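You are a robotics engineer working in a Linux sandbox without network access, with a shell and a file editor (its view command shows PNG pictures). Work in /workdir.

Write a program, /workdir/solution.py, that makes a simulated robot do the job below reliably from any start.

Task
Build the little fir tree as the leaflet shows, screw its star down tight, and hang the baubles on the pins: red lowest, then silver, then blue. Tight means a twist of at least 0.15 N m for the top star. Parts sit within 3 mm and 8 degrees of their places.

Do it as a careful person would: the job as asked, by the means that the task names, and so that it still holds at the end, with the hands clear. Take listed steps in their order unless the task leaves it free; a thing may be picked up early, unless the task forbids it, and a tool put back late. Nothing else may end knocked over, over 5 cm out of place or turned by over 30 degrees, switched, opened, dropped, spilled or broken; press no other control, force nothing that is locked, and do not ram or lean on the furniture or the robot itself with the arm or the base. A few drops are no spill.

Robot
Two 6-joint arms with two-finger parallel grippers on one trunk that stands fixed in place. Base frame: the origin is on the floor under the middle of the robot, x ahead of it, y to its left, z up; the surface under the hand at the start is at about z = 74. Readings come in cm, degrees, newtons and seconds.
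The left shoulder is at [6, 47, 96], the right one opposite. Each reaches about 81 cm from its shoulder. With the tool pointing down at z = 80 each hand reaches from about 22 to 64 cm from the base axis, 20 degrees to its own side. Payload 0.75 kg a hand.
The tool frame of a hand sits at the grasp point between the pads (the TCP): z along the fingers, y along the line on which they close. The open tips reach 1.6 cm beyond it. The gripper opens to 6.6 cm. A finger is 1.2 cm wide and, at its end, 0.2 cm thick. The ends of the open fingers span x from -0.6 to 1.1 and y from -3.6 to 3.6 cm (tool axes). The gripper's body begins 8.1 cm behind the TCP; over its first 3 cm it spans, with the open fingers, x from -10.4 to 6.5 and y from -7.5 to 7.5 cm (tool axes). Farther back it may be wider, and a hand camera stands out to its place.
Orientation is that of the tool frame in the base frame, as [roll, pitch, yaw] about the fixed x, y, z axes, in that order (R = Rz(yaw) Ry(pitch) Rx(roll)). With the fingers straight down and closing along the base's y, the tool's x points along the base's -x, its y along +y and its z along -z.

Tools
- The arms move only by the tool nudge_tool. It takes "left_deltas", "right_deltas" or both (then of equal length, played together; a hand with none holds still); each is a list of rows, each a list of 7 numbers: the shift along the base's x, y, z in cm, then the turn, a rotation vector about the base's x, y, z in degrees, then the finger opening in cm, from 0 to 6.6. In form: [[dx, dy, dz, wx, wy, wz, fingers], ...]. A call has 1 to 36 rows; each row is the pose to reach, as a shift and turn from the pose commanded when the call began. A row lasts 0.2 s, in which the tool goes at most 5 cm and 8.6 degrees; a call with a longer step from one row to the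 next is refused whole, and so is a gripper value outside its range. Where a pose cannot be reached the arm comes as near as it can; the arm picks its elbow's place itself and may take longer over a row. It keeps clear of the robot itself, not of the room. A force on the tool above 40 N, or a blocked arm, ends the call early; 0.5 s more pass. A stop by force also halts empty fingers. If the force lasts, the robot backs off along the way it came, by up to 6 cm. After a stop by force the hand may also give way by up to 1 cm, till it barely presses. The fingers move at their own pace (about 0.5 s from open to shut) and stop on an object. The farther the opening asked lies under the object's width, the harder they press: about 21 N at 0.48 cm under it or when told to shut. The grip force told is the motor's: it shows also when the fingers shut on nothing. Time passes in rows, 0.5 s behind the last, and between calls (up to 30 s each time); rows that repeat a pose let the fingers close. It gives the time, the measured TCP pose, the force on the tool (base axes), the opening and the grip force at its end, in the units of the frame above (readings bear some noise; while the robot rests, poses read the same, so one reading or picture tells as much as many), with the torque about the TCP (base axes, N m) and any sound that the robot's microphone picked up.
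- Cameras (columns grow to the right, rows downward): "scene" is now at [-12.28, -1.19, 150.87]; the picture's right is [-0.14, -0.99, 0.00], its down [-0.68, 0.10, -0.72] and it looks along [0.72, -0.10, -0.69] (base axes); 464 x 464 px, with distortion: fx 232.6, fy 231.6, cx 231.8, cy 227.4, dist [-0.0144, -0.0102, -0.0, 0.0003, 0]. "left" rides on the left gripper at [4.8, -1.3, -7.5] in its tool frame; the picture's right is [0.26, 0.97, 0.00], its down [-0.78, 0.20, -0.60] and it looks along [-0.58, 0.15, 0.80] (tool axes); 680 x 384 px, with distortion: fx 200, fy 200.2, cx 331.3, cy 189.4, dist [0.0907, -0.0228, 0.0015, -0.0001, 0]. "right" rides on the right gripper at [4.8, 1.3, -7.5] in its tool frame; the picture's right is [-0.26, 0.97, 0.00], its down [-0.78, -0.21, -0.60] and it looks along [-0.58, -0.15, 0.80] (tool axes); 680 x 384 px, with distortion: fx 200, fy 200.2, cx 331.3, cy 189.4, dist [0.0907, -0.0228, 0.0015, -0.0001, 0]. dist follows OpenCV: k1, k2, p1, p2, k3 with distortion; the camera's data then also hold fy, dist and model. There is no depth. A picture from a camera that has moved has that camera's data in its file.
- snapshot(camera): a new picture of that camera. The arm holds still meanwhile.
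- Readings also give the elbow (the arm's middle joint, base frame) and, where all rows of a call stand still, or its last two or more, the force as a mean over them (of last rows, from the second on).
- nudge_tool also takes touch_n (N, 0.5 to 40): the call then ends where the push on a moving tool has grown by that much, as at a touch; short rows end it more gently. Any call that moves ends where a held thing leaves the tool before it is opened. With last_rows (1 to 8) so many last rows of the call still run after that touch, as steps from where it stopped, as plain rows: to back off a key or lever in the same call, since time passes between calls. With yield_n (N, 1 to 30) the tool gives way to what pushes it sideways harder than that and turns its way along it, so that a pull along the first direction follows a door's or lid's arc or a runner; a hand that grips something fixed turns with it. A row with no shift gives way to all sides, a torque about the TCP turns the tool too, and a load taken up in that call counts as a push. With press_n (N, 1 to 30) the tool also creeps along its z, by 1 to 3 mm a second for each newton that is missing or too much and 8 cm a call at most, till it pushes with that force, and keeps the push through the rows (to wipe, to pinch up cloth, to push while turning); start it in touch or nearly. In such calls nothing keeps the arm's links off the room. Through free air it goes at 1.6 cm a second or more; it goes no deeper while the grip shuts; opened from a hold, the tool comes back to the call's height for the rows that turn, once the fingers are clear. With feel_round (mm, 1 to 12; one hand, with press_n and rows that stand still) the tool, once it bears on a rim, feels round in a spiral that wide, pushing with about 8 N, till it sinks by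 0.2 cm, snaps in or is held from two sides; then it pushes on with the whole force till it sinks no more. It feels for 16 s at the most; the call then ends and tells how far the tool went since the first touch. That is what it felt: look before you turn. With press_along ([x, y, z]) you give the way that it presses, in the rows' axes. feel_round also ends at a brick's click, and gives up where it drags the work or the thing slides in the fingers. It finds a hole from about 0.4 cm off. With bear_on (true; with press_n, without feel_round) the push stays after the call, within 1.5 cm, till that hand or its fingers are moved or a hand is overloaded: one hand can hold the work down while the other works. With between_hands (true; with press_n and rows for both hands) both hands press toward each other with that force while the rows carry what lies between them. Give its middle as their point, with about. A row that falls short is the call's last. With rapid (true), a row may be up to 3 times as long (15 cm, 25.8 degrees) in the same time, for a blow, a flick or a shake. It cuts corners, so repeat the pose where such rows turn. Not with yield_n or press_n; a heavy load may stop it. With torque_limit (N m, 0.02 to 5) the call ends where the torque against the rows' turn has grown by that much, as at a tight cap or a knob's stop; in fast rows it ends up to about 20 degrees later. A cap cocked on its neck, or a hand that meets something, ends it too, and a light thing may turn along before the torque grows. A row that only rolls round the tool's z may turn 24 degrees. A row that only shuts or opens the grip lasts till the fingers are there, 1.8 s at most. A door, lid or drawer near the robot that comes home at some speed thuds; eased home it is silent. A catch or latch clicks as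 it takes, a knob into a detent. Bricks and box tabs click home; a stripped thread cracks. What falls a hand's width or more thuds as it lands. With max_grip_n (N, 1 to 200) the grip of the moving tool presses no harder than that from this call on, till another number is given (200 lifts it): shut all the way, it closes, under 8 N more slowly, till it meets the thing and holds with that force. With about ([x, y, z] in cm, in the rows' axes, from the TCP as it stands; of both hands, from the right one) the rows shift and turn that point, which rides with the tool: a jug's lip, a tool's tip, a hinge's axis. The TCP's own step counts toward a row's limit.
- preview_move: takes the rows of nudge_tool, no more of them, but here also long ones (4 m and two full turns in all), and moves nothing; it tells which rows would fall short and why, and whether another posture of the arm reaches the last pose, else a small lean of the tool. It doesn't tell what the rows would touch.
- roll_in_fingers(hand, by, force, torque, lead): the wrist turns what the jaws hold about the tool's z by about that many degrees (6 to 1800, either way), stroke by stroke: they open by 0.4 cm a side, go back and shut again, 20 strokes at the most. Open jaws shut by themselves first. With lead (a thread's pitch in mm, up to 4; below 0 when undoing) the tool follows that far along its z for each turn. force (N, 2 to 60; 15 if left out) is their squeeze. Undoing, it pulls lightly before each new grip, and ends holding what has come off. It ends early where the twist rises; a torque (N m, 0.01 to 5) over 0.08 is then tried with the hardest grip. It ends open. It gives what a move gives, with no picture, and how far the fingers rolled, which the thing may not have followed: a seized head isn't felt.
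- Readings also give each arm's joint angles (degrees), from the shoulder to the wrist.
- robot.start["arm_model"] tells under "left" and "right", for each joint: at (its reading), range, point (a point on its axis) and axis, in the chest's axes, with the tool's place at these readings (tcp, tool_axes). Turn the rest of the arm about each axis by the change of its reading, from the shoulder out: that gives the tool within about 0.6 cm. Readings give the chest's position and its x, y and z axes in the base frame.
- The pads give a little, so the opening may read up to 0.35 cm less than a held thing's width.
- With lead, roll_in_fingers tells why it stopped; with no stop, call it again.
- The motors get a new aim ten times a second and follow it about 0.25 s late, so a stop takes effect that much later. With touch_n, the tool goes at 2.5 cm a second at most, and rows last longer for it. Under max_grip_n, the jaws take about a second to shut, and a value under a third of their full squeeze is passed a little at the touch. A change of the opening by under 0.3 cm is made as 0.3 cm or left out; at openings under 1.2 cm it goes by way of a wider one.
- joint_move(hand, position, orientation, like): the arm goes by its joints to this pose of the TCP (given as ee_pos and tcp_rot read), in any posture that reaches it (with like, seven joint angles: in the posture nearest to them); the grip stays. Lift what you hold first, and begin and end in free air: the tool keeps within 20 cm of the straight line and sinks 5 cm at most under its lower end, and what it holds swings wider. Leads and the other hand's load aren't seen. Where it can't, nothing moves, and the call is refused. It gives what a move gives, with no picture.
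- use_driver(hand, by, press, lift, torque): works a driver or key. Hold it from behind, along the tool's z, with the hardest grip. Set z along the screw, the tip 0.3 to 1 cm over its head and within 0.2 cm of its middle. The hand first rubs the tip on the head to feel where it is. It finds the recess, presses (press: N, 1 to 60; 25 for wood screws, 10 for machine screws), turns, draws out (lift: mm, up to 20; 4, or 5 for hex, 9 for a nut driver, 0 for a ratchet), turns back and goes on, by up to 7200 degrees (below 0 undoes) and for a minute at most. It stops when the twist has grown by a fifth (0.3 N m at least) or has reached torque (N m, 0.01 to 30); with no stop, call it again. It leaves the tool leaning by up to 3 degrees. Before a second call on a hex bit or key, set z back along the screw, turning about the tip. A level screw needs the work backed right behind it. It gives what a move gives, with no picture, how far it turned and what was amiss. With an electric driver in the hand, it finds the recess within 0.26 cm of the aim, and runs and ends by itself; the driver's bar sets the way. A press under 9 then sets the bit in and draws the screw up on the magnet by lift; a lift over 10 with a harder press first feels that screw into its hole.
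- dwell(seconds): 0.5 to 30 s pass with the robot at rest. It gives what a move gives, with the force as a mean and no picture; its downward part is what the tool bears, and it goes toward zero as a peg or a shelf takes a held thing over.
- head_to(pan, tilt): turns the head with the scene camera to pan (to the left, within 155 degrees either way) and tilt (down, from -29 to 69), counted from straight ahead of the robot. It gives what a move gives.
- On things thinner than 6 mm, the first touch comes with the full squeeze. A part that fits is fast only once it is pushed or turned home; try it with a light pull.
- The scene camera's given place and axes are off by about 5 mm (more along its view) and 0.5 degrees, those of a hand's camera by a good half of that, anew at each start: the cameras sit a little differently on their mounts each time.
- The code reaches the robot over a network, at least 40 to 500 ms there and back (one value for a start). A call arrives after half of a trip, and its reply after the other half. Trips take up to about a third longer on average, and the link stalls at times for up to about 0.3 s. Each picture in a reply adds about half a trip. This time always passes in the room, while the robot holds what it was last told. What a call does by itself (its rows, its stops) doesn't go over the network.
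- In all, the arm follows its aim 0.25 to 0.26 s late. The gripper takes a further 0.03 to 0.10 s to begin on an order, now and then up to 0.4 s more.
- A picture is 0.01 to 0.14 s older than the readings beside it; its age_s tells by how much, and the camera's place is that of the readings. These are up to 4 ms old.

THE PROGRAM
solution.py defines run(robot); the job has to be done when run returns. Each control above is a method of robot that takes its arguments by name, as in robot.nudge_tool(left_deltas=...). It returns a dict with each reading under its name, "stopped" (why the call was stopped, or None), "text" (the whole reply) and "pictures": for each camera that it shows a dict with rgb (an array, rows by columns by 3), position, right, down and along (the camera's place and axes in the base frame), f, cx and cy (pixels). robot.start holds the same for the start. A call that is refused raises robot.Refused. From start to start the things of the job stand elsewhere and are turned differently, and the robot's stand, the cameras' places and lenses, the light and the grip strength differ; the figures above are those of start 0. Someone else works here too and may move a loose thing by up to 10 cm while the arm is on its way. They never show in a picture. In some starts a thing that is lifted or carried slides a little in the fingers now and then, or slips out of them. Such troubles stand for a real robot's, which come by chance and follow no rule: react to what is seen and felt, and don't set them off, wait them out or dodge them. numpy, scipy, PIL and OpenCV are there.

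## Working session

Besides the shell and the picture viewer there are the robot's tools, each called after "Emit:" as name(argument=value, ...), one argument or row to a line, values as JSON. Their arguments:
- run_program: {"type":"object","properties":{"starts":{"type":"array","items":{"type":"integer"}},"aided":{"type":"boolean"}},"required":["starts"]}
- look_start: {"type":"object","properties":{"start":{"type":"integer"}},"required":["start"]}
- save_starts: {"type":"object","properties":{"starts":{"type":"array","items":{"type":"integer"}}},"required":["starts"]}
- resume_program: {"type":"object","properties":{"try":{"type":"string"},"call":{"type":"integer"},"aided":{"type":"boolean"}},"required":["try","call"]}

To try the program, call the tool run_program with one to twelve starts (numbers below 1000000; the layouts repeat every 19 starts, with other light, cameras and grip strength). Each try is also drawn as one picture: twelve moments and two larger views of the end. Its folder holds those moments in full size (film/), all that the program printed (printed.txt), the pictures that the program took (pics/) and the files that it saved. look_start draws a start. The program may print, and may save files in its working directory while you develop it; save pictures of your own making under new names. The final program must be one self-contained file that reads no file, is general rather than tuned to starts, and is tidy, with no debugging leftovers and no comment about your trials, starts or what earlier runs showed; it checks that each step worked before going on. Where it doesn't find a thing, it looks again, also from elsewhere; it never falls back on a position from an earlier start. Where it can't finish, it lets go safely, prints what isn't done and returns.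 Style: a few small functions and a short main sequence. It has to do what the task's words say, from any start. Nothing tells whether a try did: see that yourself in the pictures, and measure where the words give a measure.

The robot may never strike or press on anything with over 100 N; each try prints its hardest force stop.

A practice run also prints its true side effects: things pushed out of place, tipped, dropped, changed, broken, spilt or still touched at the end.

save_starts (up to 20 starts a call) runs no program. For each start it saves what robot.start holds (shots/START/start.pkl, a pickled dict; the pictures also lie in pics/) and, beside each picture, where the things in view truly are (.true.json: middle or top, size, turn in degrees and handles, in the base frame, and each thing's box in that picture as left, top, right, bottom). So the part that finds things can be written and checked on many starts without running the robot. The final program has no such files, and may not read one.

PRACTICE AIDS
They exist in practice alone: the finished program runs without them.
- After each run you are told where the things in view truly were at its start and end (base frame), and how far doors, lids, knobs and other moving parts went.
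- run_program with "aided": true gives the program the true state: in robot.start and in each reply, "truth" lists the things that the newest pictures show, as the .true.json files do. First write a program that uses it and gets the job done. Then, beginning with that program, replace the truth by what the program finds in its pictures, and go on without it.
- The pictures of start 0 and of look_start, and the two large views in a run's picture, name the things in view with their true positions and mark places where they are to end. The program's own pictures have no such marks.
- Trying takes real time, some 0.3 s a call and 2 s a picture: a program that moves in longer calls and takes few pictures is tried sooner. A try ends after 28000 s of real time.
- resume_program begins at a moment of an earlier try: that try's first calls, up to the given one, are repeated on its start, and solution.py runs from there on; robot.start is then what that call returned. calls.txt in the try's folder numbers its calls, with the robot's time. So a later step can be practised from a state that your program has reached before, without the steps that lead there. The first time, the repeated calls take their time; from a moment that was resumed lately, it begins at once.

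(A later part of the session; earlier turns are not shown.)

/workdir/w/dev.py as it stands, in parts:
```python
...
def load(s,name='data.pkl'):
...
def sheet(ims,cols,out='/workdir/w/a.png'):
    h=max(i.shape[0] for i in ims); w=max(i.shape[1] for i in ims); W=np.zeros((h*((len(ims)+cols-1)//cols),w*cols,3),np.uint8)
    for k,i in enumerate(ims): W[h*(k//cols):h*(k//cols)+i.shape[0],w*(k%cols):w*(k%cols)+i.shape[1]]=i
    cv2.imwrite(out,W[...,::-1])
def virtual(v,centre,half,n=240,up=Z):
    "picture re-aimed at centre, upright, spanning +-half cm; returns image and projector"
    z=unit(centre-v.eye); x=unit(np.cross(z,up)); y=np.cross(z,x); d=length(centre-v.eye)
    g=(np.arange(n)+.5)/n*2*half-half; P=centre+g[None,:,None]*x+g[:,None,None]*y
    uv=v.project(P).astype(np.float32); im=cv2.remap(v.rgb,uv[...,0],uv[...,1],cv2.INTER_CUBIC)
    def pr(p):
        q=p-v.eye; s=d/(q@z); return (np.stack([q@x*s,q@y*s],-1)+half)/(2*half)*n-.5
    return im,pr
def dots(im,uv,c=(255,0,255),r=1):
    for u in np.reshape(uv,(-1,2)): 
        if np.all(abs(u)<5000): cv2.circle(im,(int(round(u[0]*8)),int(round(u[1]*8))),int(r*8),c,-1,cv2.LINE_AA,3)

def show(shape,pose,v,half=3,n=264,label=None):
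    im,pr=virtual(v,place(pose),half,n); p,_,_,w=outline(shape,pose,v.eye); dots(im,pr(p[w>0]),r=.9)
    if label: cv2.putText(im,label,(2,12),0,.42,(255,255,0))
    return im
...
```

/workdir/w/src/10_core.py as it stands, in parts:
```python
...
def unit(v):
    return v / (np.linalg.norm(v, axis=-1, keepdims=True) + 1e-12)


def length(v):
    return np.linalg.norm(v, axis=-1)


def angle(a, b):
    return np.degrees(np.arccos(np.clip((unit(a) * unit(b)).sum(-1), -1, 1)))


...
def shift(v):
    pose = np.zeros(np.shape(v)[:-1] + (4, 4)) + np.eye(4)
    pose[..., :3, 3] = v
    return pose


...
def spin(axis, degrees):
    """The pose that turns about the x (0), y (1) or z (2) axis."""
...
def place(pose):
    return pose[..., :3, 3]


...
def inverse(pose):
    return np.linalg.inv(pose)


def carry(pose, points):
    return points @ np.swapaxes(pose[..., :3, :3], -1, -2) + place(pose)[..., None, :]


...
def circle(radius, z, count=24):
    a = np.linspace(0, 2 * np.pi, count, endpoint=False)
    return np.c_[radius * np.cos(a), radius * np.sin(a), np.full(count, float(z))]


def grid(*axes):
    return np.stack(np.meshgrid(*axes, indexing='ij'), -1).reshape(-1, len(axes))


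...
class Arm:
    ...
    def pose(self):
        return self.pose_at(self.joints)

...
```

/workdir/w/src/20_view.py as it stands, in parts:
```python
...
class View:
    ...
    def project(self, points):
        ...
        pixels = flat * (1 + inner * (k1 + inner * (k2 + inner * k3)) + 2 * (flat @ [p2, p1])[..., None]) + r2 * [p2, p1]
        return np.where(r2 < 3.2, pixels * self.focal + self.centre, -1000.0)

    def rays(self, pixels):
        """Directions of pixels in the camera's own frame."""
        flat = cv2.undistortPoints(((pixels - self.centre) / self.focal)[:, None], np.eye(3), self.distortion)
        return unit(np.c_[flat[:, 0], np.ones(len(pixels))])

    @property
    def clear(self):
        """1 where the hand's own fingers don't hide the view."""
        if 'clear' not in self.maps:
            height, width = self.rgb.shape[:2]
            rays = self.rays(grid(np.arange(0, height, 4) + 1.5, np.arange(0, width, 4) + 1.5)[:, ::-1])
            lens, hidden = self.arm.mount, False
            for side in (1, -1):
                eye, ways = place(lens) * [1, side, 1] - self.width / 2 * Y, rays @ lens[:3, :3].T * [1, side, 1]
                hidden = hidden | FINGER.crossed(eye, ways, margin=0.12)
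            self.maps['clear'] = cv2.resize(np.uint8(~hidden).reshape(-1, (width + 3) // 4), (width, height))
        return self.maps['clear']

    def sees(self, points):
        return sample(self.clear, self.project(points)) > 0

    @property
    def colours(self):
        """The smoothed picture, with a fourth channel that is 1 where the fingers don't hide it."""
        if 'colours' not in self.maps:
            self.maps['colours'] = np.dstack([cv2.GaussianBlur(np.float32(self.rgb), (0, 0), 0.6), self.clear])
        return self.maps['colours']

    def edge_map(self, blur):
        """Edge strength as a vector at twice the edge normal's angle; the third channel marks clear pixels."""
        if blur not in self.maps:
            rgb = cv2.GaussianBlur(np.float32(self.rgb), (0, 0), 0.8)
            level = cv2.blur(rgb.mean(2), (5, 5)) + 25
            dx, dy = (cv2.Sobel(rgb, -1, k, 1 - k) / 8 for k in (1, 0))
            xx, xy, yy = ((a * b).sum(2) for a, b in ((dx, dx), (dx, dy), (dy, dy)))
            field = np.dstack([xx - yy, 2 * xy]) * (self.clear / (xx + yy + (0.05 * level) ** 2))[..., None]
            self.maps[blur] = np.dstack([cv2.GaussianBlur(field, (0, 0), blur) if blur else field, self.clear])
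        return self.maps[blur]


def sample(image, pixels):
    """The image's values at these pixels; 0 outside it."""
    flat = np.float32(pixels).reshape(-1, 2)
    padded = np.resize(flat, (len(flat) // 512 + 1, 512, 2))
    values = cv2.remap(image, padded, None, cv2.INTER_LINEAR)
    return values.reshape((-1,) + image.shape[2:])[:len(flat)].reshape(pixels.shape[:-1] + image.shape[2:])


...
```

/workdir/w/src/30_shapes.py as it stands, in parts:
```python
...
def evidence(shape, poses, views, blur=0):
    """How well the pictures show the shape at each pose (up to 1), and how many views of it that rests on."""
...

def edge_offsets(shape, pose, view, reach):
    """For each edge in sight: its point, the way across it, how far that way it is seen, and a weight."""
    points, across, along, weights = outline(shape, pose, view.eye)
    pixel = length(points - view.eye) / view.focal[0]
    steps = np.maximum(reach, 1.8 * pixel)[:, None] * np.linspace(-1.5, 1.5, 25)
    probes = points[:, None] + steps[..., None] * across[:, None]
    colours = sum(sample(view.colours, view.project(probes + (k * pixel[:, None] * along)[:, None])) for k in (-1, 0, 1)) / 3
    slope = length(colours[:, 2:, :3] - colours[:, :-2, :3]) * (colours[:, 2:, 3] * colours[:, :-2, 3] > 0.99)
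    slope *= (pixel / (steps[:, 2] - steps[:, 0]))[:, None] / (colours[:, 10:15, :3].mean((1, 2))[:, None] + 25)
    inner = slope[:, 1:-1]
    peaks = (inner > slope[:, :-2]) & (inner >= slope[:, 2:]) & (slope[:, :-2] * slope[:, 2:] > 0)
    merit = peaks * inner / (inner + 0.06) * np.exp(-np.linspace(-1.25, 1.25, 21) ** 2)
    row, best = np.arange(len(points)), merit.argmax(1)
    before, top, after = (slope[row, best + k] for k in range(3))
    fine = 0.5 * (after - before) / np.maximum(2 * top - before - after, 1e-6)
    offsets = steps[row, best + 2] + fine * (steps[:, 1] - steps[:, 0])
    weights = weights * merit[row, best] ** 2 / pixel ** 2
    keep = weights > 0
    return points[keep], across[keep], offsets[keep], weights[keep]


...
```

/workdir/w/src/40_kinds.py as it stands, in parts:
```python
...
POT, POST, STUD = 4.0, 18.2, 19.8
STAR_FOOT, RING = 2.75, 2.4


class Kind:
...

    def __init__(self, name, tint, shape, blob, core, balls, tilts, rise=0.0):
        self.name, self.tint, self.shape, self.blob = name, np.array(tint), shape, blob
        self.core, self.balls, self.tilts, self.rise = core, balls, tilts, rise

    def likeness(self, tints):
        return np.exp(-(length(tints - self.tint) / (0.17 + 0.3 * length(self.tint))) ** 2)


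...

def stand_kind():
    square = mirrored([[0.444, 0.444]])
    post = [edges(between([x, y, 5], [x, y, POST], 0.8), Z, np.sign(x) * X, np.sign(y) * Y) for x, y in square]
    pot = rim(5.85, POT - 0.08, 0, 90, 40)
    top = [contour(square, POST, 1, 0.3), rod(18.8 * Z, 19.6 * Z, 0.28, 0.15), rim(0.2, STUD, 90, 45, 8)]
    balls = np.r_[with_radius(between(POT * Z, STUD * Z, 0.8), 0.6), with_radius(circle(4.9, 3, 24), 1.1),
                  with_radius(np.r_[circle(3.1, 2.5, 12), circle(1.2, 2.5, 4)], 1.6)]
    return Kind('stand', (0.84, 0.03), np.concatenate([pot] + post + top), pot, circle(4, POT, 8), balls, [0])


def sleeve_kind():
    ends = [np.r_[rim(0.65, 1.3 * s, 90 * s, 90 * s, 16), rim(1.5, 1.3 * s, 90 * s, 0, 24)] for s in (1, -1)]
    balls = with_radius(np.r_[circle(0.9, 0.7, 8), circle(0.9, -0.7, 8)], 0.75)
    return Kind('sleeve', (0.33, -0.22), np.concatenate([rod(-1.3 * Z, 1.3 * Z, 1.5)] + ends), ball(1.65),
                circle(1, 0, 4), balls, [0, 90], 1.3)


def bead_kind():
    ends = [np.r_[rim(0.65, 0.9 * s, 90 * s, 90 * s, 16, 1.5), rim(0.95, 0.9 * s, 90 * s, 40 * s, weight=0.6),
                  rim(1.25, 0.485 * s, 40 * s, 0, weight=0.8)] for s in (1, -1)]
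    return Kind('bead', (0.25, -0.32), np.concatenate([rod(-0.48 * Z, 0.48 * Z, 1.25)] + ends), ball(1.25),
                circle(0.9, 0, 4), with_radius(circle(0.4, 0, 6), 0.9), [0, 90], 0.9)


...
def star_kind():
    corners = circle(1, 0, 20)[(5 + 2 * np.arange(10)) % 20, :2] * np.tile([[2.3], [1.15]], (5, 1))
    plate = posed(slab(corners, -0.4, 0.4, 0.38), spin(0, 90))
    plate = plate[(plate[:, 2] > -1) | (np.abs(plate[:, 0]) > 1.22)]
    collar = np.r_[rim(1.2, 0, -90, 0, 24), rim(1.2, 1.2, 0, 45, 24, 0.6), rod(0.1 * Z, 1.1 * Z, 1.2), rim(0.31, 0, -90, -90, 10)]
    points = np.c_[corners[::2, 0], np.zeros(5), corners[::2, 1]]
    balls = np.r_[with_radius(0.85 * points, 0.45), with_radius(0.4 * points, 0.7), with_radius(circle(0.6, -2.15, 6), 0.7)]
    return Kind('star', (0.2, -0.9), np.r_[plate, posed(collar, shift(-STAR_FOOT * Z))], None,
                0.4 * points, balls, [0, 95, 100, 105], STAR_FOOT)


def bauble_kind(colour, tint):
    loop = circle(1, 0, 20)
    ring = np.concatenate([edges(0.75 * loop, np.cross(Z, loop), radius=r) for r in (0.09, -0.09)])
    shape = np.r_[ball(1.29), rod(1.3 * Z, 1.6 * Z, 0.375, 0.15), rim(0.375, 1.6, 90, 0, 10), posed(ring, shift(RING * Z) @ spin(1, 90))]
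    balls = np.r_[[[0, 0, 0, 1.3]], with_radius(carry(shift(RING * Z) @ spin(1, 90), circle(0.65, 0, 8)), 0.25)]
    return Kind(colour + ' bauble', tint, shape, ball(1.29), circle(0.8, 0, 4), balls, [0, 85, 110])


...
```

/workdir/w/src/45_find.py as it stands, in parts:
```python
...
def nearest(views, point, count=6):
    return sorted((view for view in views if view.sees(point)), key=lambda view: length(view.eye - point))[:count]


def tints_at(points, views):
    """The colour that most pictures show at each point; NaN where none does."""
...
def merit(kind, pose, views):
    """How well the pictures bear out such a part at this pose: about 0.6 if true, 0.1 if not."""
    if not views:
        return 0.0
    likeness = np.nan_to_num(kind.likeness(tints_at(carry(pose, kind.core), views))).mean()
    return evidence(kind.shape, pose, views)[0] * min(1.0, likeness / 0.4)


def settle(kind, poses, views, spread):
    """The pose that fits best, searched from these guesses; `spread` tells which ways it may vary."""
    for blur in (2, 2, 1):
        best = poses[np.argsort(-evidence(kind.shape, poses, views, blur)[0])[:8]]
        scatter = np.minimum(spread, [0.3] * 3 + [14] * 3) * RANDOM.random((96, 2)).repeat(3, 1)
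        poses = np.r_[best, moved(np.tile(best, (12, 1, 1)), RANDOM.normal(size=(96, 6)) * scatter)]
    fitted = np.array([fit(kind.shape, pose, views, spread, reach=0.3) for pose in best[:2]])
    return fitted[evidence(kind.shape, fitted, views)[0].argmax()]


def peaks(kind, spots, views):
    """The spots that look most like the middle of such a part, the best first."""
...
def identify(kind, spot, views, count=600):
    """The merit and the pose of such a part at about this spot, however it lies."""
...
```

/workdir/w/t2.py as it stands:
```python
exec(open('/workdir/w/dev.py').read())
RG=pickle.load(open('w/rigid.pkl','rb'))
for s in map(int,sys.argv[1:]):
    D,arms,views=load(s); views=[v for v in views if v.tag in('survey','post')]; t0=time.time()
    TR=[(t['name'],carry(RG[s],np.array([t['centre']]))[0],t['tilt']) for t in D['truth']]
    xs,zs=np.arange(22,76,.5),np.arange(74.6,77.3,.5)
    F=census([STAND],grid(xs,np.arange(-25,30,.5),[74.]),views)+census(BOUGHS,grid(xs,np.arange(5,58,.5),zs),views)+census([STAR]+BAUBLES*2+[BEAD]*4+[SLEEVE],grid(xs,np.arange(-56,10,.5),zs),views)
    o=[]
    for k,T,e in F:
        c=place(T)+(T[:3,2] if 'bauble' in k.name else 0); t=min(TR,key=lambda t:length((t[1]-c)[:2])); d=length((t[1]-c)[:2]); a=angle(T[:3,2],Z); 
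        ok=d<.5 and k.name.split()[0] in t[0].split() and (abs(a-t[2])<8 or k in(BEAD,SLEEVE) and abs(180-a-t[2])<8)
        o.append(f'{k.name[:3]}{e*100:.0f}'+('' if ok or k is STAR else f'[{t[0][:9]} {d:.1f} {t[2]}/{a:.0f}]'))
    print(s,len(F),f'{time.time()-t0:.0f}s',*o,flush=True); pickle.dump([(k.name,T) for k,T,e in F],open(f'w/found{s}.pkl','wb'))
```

View /workdir/w/a.png

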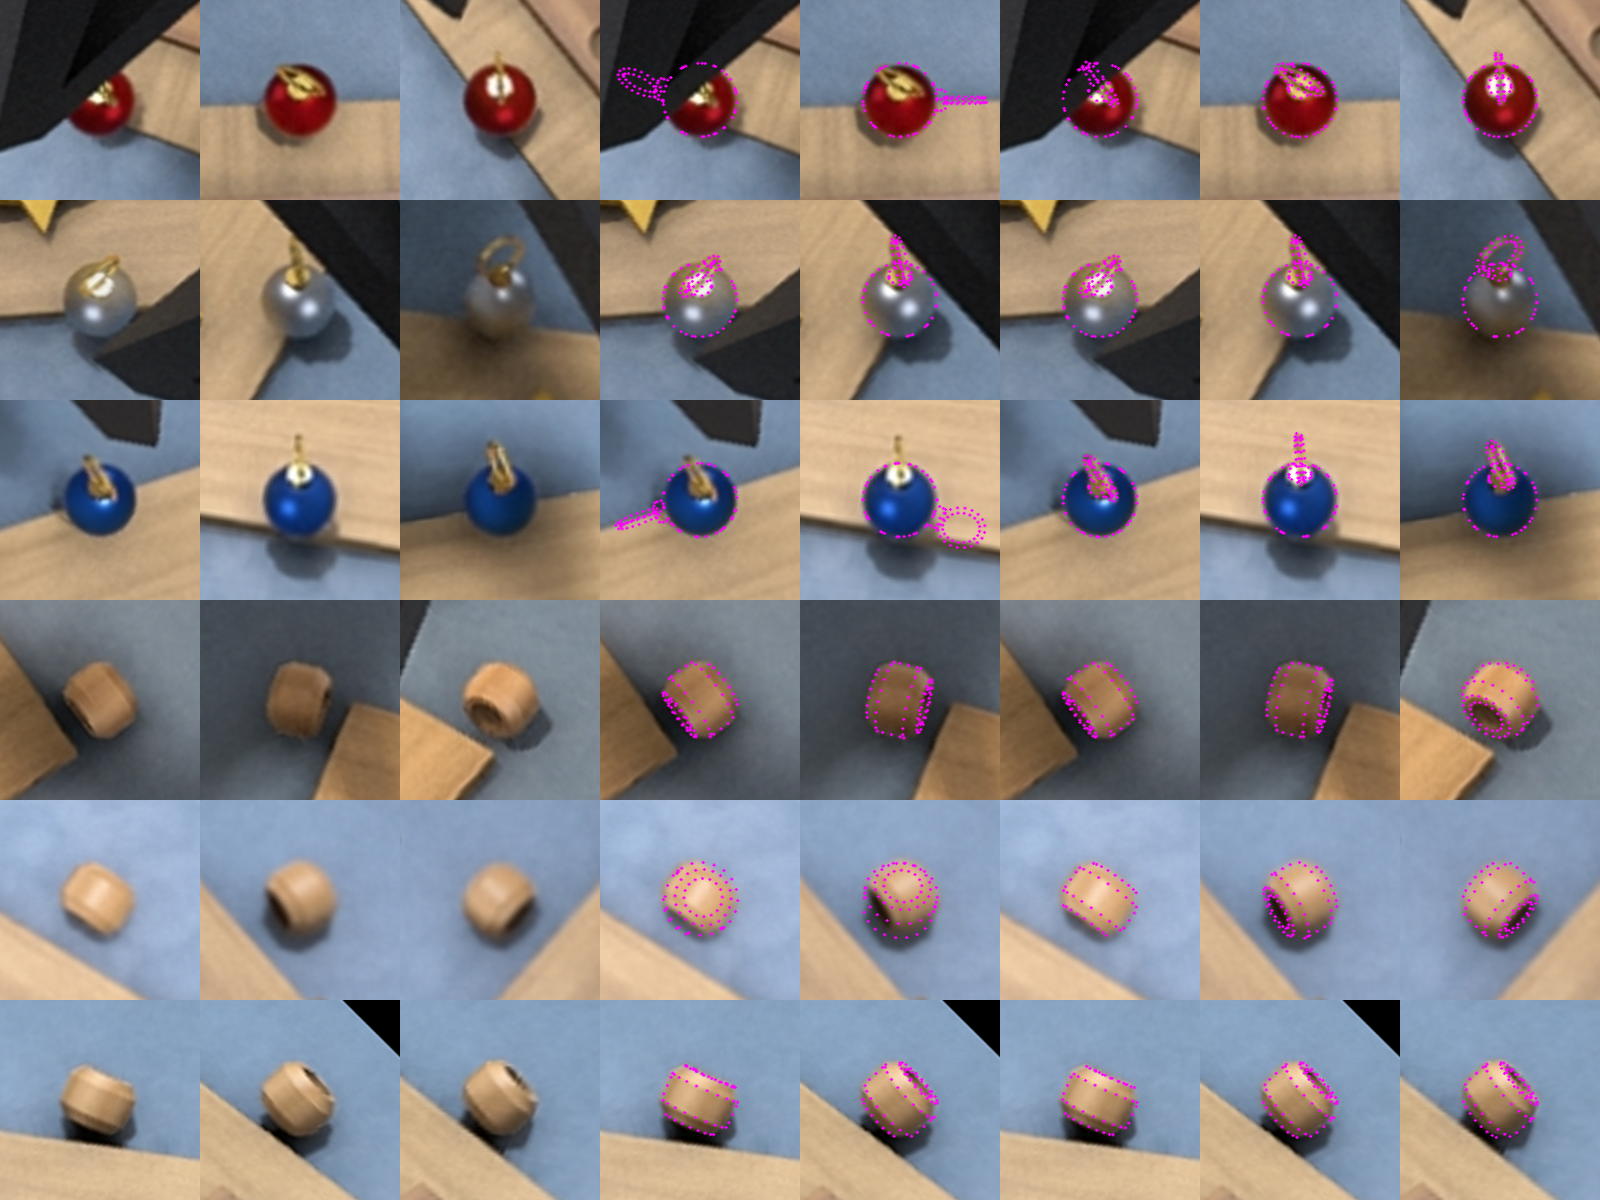

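```bash
cd /workdir && python - <<'E'
p='w/src/20_view.py'; s=open(p).read()
s=s.replace('''    def edge_map(self, blur):''','''    @property
    def stains(self):
        """From 0 to 1: thin gold, dark spots and plain gold; the fourth channel marks clear pixels."""
        if 'stains' not in self.maps:
            logs = np.log(self.colours[..., :3] + 8)
            yellow, dark = logs[..., 1] - logs[..., 2], -logs[..., 0]
            wire = cv2.morphologyEx(yellow, cv2.MORPH_TOPHAT, np.ones((9, 9))) / 0.25 - 0.2
            hole = cv2.morphologyEx(dark, cv2.MORPH_TOPHAT, np.ones((35, 35))) / 0.4 - 0.3
            stains = np.dstack([wire, hole, yellow / 0.3 - 1.3]).clip(0, 1)
            self.maps['stains'] = np.dstack([cv2.GaussianBlur(stains, (0, 0), 0.8), self.clear])
        return self.maps['stains']

    def edge_map(self, blur):''')
open(p,'w').write(s)
p='w/src/30_shapes.py'; s=open(p).read()
s=s.replace('''def edge_offsets(''','''def marks(points, stain, normal=0.0):
    """Points that show a stain, on a face with this normal or from all sides."""
    return np.c_[points, np.broadcast_to(normal, np.shape(points)), np.tile(np.eye(3)[stain], (len(points), 1))]


def staining(spots, poses, views):
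    """How much of the marks the pictures show at each pose, from 0 to 1."""
    total, count = 0.0, 0.0
    for view in views:
        points = carry(poses, spots[:, :3])
        facing = (unit(carry(inverse(poses), view.eye[None]) - spots[:, :3]) * spots[:, 3:6]).sum(-1)
        found = sample(view.stains, view.project(points))
        weights = np.where(spots[:, 3:6].any(1), facing > 0.25, 1) * found[..., 3] * np.minimum(1, 20 / length(points - view.eye)) ** 2
        total, count = total + (weights * (found[..., :3] * spots[:, 6:]).sum(-1)).mean(-1), count + weights.mean(-1)
    return (total + 0.05) / (count + 0.1)


def edge_offsets(''')
open(p,'w').write(s)
p='w/src/40_kinds.py'; s=open(p).read()
s=s.replace("shape, blob, core, balls, tilts, rise=0.0):","shape, blob, core, balls, tilts, rise=0.0, marks=None):")
s=s.replace("self.tilts, self.rise = core, balls, tilts, rise","self.tilts, self.rise, self.marks = core, balls, tilts, rise, marks")
s=s.replace("[0, 90], 1.3)","[0, 90], 1.3, bore(1.3))").replace("[0, 90], 0.9)","[0, 90], 0.9, bore(0.9))")
s=s.replace("[0, 95, 100, 105], STAR_FOOT)","[0, 95, 100, 105], STAR_FOOT, marks(np.r_[0.7 * points, circle(0.8, -2.3, 5)], GOLD))")
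s=s.replace("balls, [0, 85, 110])","balls, [0, 85, 110],\n                marks=marks(carry(shift(RING * Z) @ spin(1, 90), 0.75 * loop), WIRE))")
s=s.replace("def stand_kind","def bore(rise):\n    return np.concatenate([marks(circle(0.35, s * rise, 5), DARK, s * Z) for s in (1, -1)])\n\n\ndef stand_kind")
s=s.replace("STAR_FOOT, RING = 2.75, 2.4\n","STAR_FOOT, RING = 2.75, 2.4\nWIRE, DARK, GOLD = range(3)\n")
s=s.replace('''    def likeness(''','''    def shown(self, poses, views, blur=0):
        """How well its edges and marks show at each pose."""
        score = evidence(self.shape, poses, views, blur)[0]
        return score if self.marks is None else 0.65 * score + 0.35 * staining(self.marks, poses, views)

    def likeness(''')
open(p,'w').write(s)
p='w/src/45_find.py'; s=open(p).read()
s=s.replace("evidence(kind.shape, pose, views)[0] *","kind.shown(pose, views) *").replace("evidence(kind.shape, poses, views, blur)[0]","kind.shown(poses, views, blur)").replace("evidence(kind.shape, fitted, views)[0]","kind.shown(fitted, views)")
open(p,'w').write(s)
E
export OMP_NUM_THREADS=1 OPENBLAS_NUM_THREADS=1; (python w/t2.py 0 1 2 3 4 5 6 7 8 9 > w/o1.txt &  python w/t2.py 10 11 12 13 14 15 16 17 18 > w/o2.txt; wait); cat w/o1.txt w/o2.txt
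```

```text
0 18 34s sta61 lon64 lon69 med64 sho64 sho48[short bou 0.3 0/9] sta72 red60 blu60 bea76 bea76 bea72 bea70 sle62[trunk sle 0.2 90/105] sil45 sil43 red42 blu39
1 18 31s sta58 lon69 lon71 med68 sho72 sho73 sta76 sil55 bea74 bea77 bea69 bea72 sle50[trunk sle 0.6 21/91] blu50[spacer be 5.9 0/1] sil48 red47 red46 blu36
2 18 36s sta64 lon67 lon71 med72 sho72 sho76 sta73 red60 blu61 blu54 bea78 bea82 bea62 bea58[trunk sle 0.7 22/56] sle53[spacer be 0.2 0/8] sil53 red50 sil45
3 18 33s sta61 lon68 med69 sho72 sho72 lon52[long boug 0.2 0/11] sta69 blu59 bea80 bea56[spacer be 0.4 0/80] bea72 bea77 sle78 red53 red52 blu47[blue ring 5.5 0/3] sil47 sil47
4 18 32s sta61 lon67[parts boa 0.0 0/0] lon73 med69 sho74 sho72 sta67 blu53 bea78 bea77 bea64 bea59 sle84 sil52 red52 red52 blu47 sil44
5 18 32s sta61 lon67 lon73 med72 sho72 sho73 sta70 red62 bea75 bea74 bea70 bea72 blu52 sle51[trunk sle 1.1 0/68] red50 blu49 sil48 sil41
6 18 30s sta59 lon67 lon70 med66 sho72 sho72 sta69 blu56 bea76 bea82 bea78 bea77 sle84 red49 red47 sil45 blu36[blue ring 9.7 0/112] sil35[silver ri 0.1 112/103]
7 18 32s sta56 lon62 lon64 med66 sho67 sho70 sta68 bea80 bea62 bea64[trunk sle 0.4 20/28] bea74 sle58[spacer be 0.4 0/7] red48 red48 blu47 sil46 blu41 sil40
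8 17 31s sta57 lon63 lon63 med66 sho64 sho68 bea80 bea78 bea75 bea66[trunk sle 0.4 0/19] sle58[spacer be 0.3 0/12] blu50 red49 sta48 blu46[silver ri 5.5 0/0] red41 sil39
9 17 30s sta57 lon66 lon70 med66 sho73 sho70 sta70 red57 blu56 bea76 bea74 bea63[trunk sle 0.3 0/13] bea73 sle53[silver ri 0.4 0/20] red52 blu46 sil34
10 18 32s sta57 lon63 lon64 med62 sho63 sho69 sta53 red54 blu54[silver ri 4.7 0/1] bea81 bea69 bea73 bea72 sle56[trunk sle 0.1 25/86] blu52 red49 sil46 sil43
11 18 31s sta54 lon58 lon53 med60 sho58 sho61 blu63[blue ring 7.9 0/1] blu53 bea81 bea76 bea73 bea69 sle76 sta51 red50 red45 sil44 sil42
12 18 29s sta58 lon62 lon65 med66 sho68 sho68 red55 blu62 blu54[red ring  8.7 0/1] bea73 bea72 bea73 bea72 sle82 red50 sta45 sil43 sil40
13 18 29s sta62 lon66 lon67 med67 sho68 sho70 sta68 red59 red57 sil54 blu59 bea75 bea75 bea71 bea74 sle74 sil51 blu41[spacer be 7.8 0/101]
14 18 34s sta58 lon67 lon67 med66 sho69 sho74 sta74 red60 blu54[silver ri 7.9 108/1] bea76 bea78 bea74 bea76 sle81 blu49 red43 sil41 sil36
15 18 35s sta60 lon65 lon71 med69 sho68 sho71 sta67 red58 bea77 bea76 bea75 bea72 sle79 red52 sil47 blu43 sil35[silver ri 14.9 0/16] blu33[spacer be 7.5 0/85]
16 18 32s sta59 lon67 lon72 med70 sho72 sho76 bea79 bea76 bea72 bea60[trunk sle 0.3 0/15] sle55[spacer be 0.2 0/5] blu49 red49 sta48 blu46[spacer be 10.7 0/106] sil41 red40 sil36
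17 16 33s lon66 lon69 med64 sho73 sho71 sta64 red56 blu55 blu55[spacer be 9.0 180/1] bea75 bea79 bea80 bea59[trunk sle 0.1 0/11] sle59[spacer be 0.2 0/7] sil53 red47
18 16 34s sta60 lon66 lon68 med68 sho68 sho71 sta66 red54 bea61 bea62 bea72[spacer be 0.1 0/10] bea53[red ring  6.5 91/10] sle81 blu49[silver ri 5.4 0/2] sil43 blu42
```

```bash
cd /workdir && cat > w/t3.py <<'E'
exec(open('/workdir/w/dev.py').read())
RG=pickle.load(open('w/rigid.pkl','rb')); ims=[]
for s,name in [(1,'blue'),(6,'silver'),(9,'silver'),(16,'red'),(18,'red'),(8,'silver')]:
    D,arms,views=load(s); views=[v for v in views if v.tag in('survey','post')]
    for t in [t for t in D['truth'] if name in t['name']][:2]:
        c=carry(RG[s],np.array([t['centre']]))[0]
        kind=[k for k in BAUBLES if name in k.name][0]
        sp=c+grid(*[np.arange(-1.5,1.6,.5)]*3); c=next(peaks(kind,sp,views),c)
        vs=nearest(views,c); e,T=identify(kind,c,views)
        print(s,name,t['tilt'],np.array([e,angle(T[:3,2],Z),evidence(kind.blob,T,vs)[0],evidence(kind.shape,T,vs)[0],staining(kind.marks,T,vs),kind.likeness(tints_at(carry(T,kind.core),vs)).mean()]),tints_at(carry(T,kind.core),vs).mean(0))
        for v in vs[:2]:
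            ims+= [show(kind.shape,T,v,3.5,190)]; r=v.rgb; v.rgb=np.uint8(v.stains[...,[0,0,0]]*255); ims+=[virtual(v,place(T),3.5,190)[0]]; v.rgb=r
sheet(ims,8)
E
python w/t3.py
```

```text
1 blue 64 [ 0.46 63.72  0.68  0.44  0.51  0.7 ] [-0.89  0.74]
6 silver 112 [  0.35 102.97   0.52   0.44   0.2    0.87] [0.02 0.03]
6 silver 0 [0.45 0.69 0.57 0.39 0.56 0.69] [ 0.15 -0.09]
9 silver 0 [0.39 1.25 0.55 0.36 0.46 0.94] [ 0.06 -0.02]
9 silver 123 [  0.38 123.48   0.52   0.33   0.49   0.66] [-0.02  0.06]
16 red 129 [  0.39 128.71   0.82   0.47   0.25   0.96] [1.98 0.28]
16 red 0 [0.53 0.8  0.79 0.5  0.59 0.93] [2.07 0.18]
18 red 91 [ 0.36 95.91  0.66  0.46  0.19  0.78] [1.75 0.17]
18 red 0 [0.54 1.01 0.71 0.48 0.65 0.95] [2.04 0.27]
8 silver 0 [0.4  2.23 0.48 0.37 0.46 0.86] [0.06 0.  ]
8 silver 108 [ 0.33 88.16  0.44  0.31  0.38  0.55] [-0.01  0.11]
```

View /workdir/w/a.png

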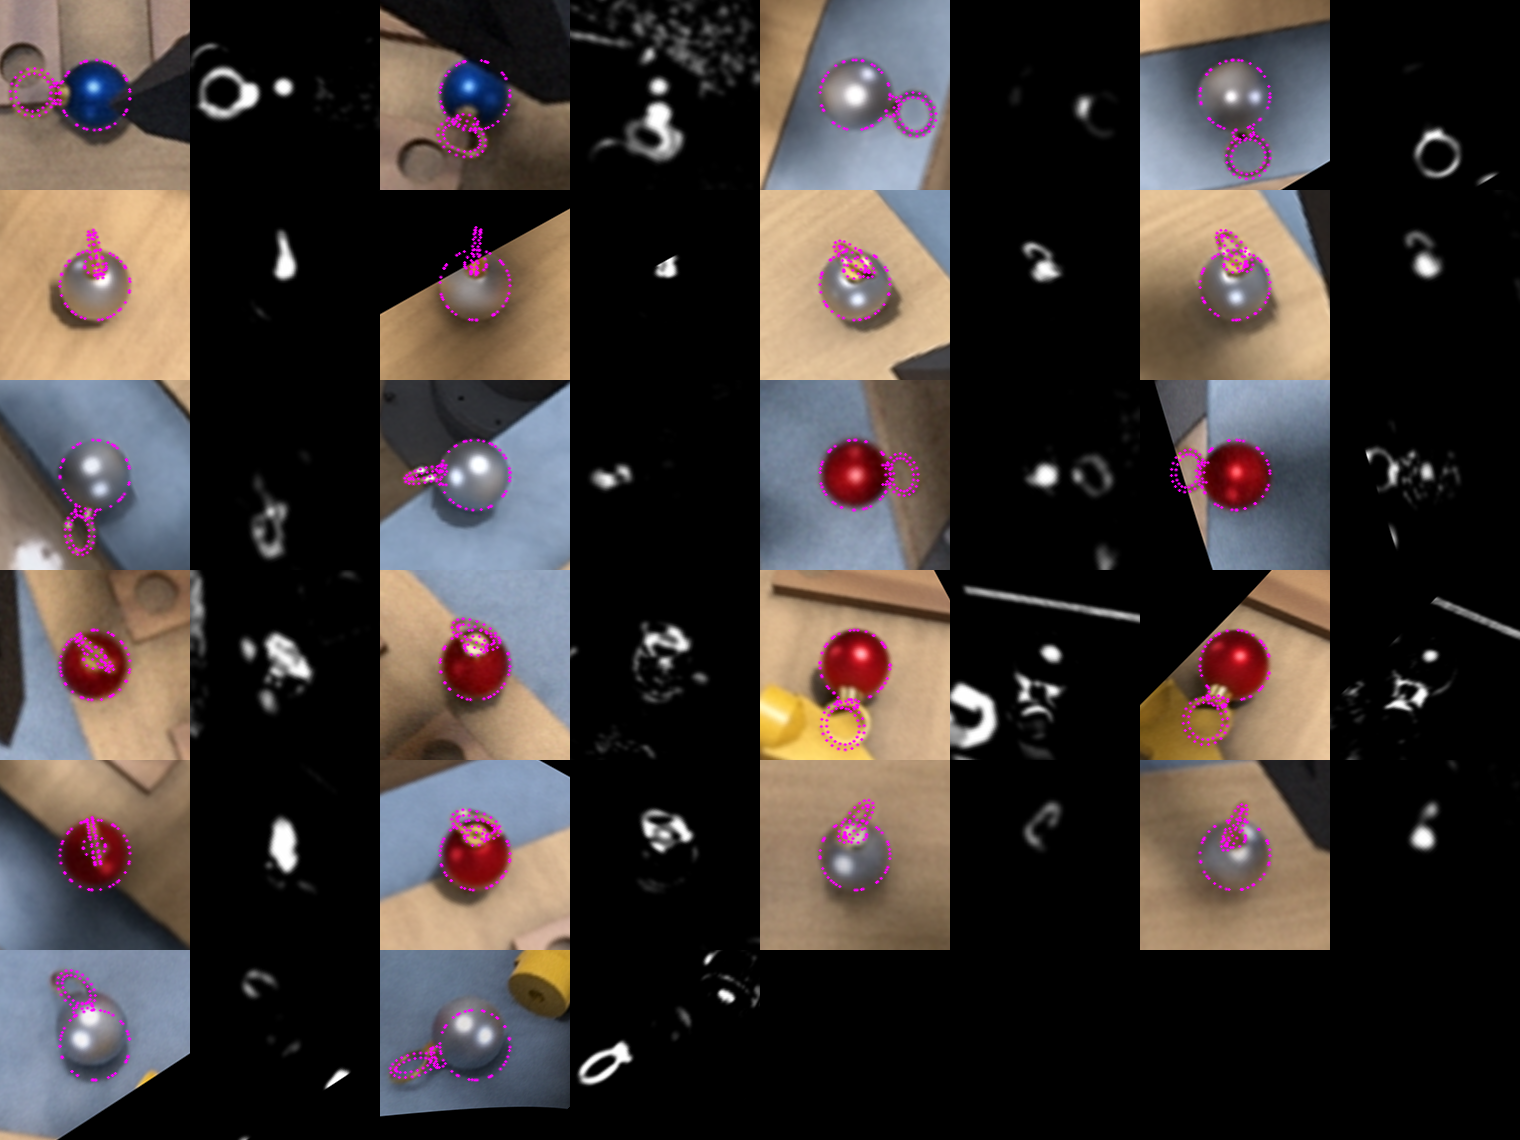

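```bash
cd /workdir && cat > w/t3.py <<'E'
exec(open('/workdir/w/dev.py').read())
D,arms,views=load(15); c=np.array([8,0,85.]); ims=[]
vs=sorted([v for v in views if v.sees(c)],key=lambda v:angle(c-v.eye,v.pose[:3,2]))[:6]
for v in vs:
    im=v.rgb.copy()
    for x,col in ((10,(255,0,0)),(15,(0,255,0))): dots(im,v.project(grid([x],np.arange(-50,51,5),[74,80,85,90])),col,1.3)
    ims.append(im); print(v.eye)
sheet(ims,2); print(pickle.load(open('shots/15/start.pkl','rb'))['arm_model']['left'])
E
python w/t3.py
```

```text
[46.39 25.7  95.91]
[ 45.89 -25.39  95.39]
{'at': [42.2, 13.49, 0.0, 80.74, 0.17, 86.72, 41.96], 'range': [[-175.0, 175.0], [-104.0, 70.0], [0.0, 0.0], [2.0, 178.0], [-175.0, 175.0], [-105.0, 126.0], [-175.0, 175.0]], 'point': [[6.0, 47.0, -4.8], [6.0, 47.0, 0.0], [6.0, 47.0, 0.0], [15.47, 38.41, 27.78], [30.25, 25.01, 26.31], [37.64, 18.31, 25.57], [37.49, 18.41, 15.1]], 'axis': [[0.0, 0.0, -1.0], [0.6717, 0.7408, 0.0], [0.0, 0.0, 0.0], [0.6717, 0.7408, 0.0], [-0.7388, 0.6699, 0.0738], [0.6715, 0.741, -0.003], [0.0143, -0.0089, 0.9999]], 'slides': [False, False, False, False, False, False, False], 'tcp': [37.36, 18.49, 5.6], 'tool_axes': [[-0.9999, 0.0032, 0.0136], [0.0033, 1.0, 0.0089], [-0.0135, 0.0089, -0.9999]]}
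```

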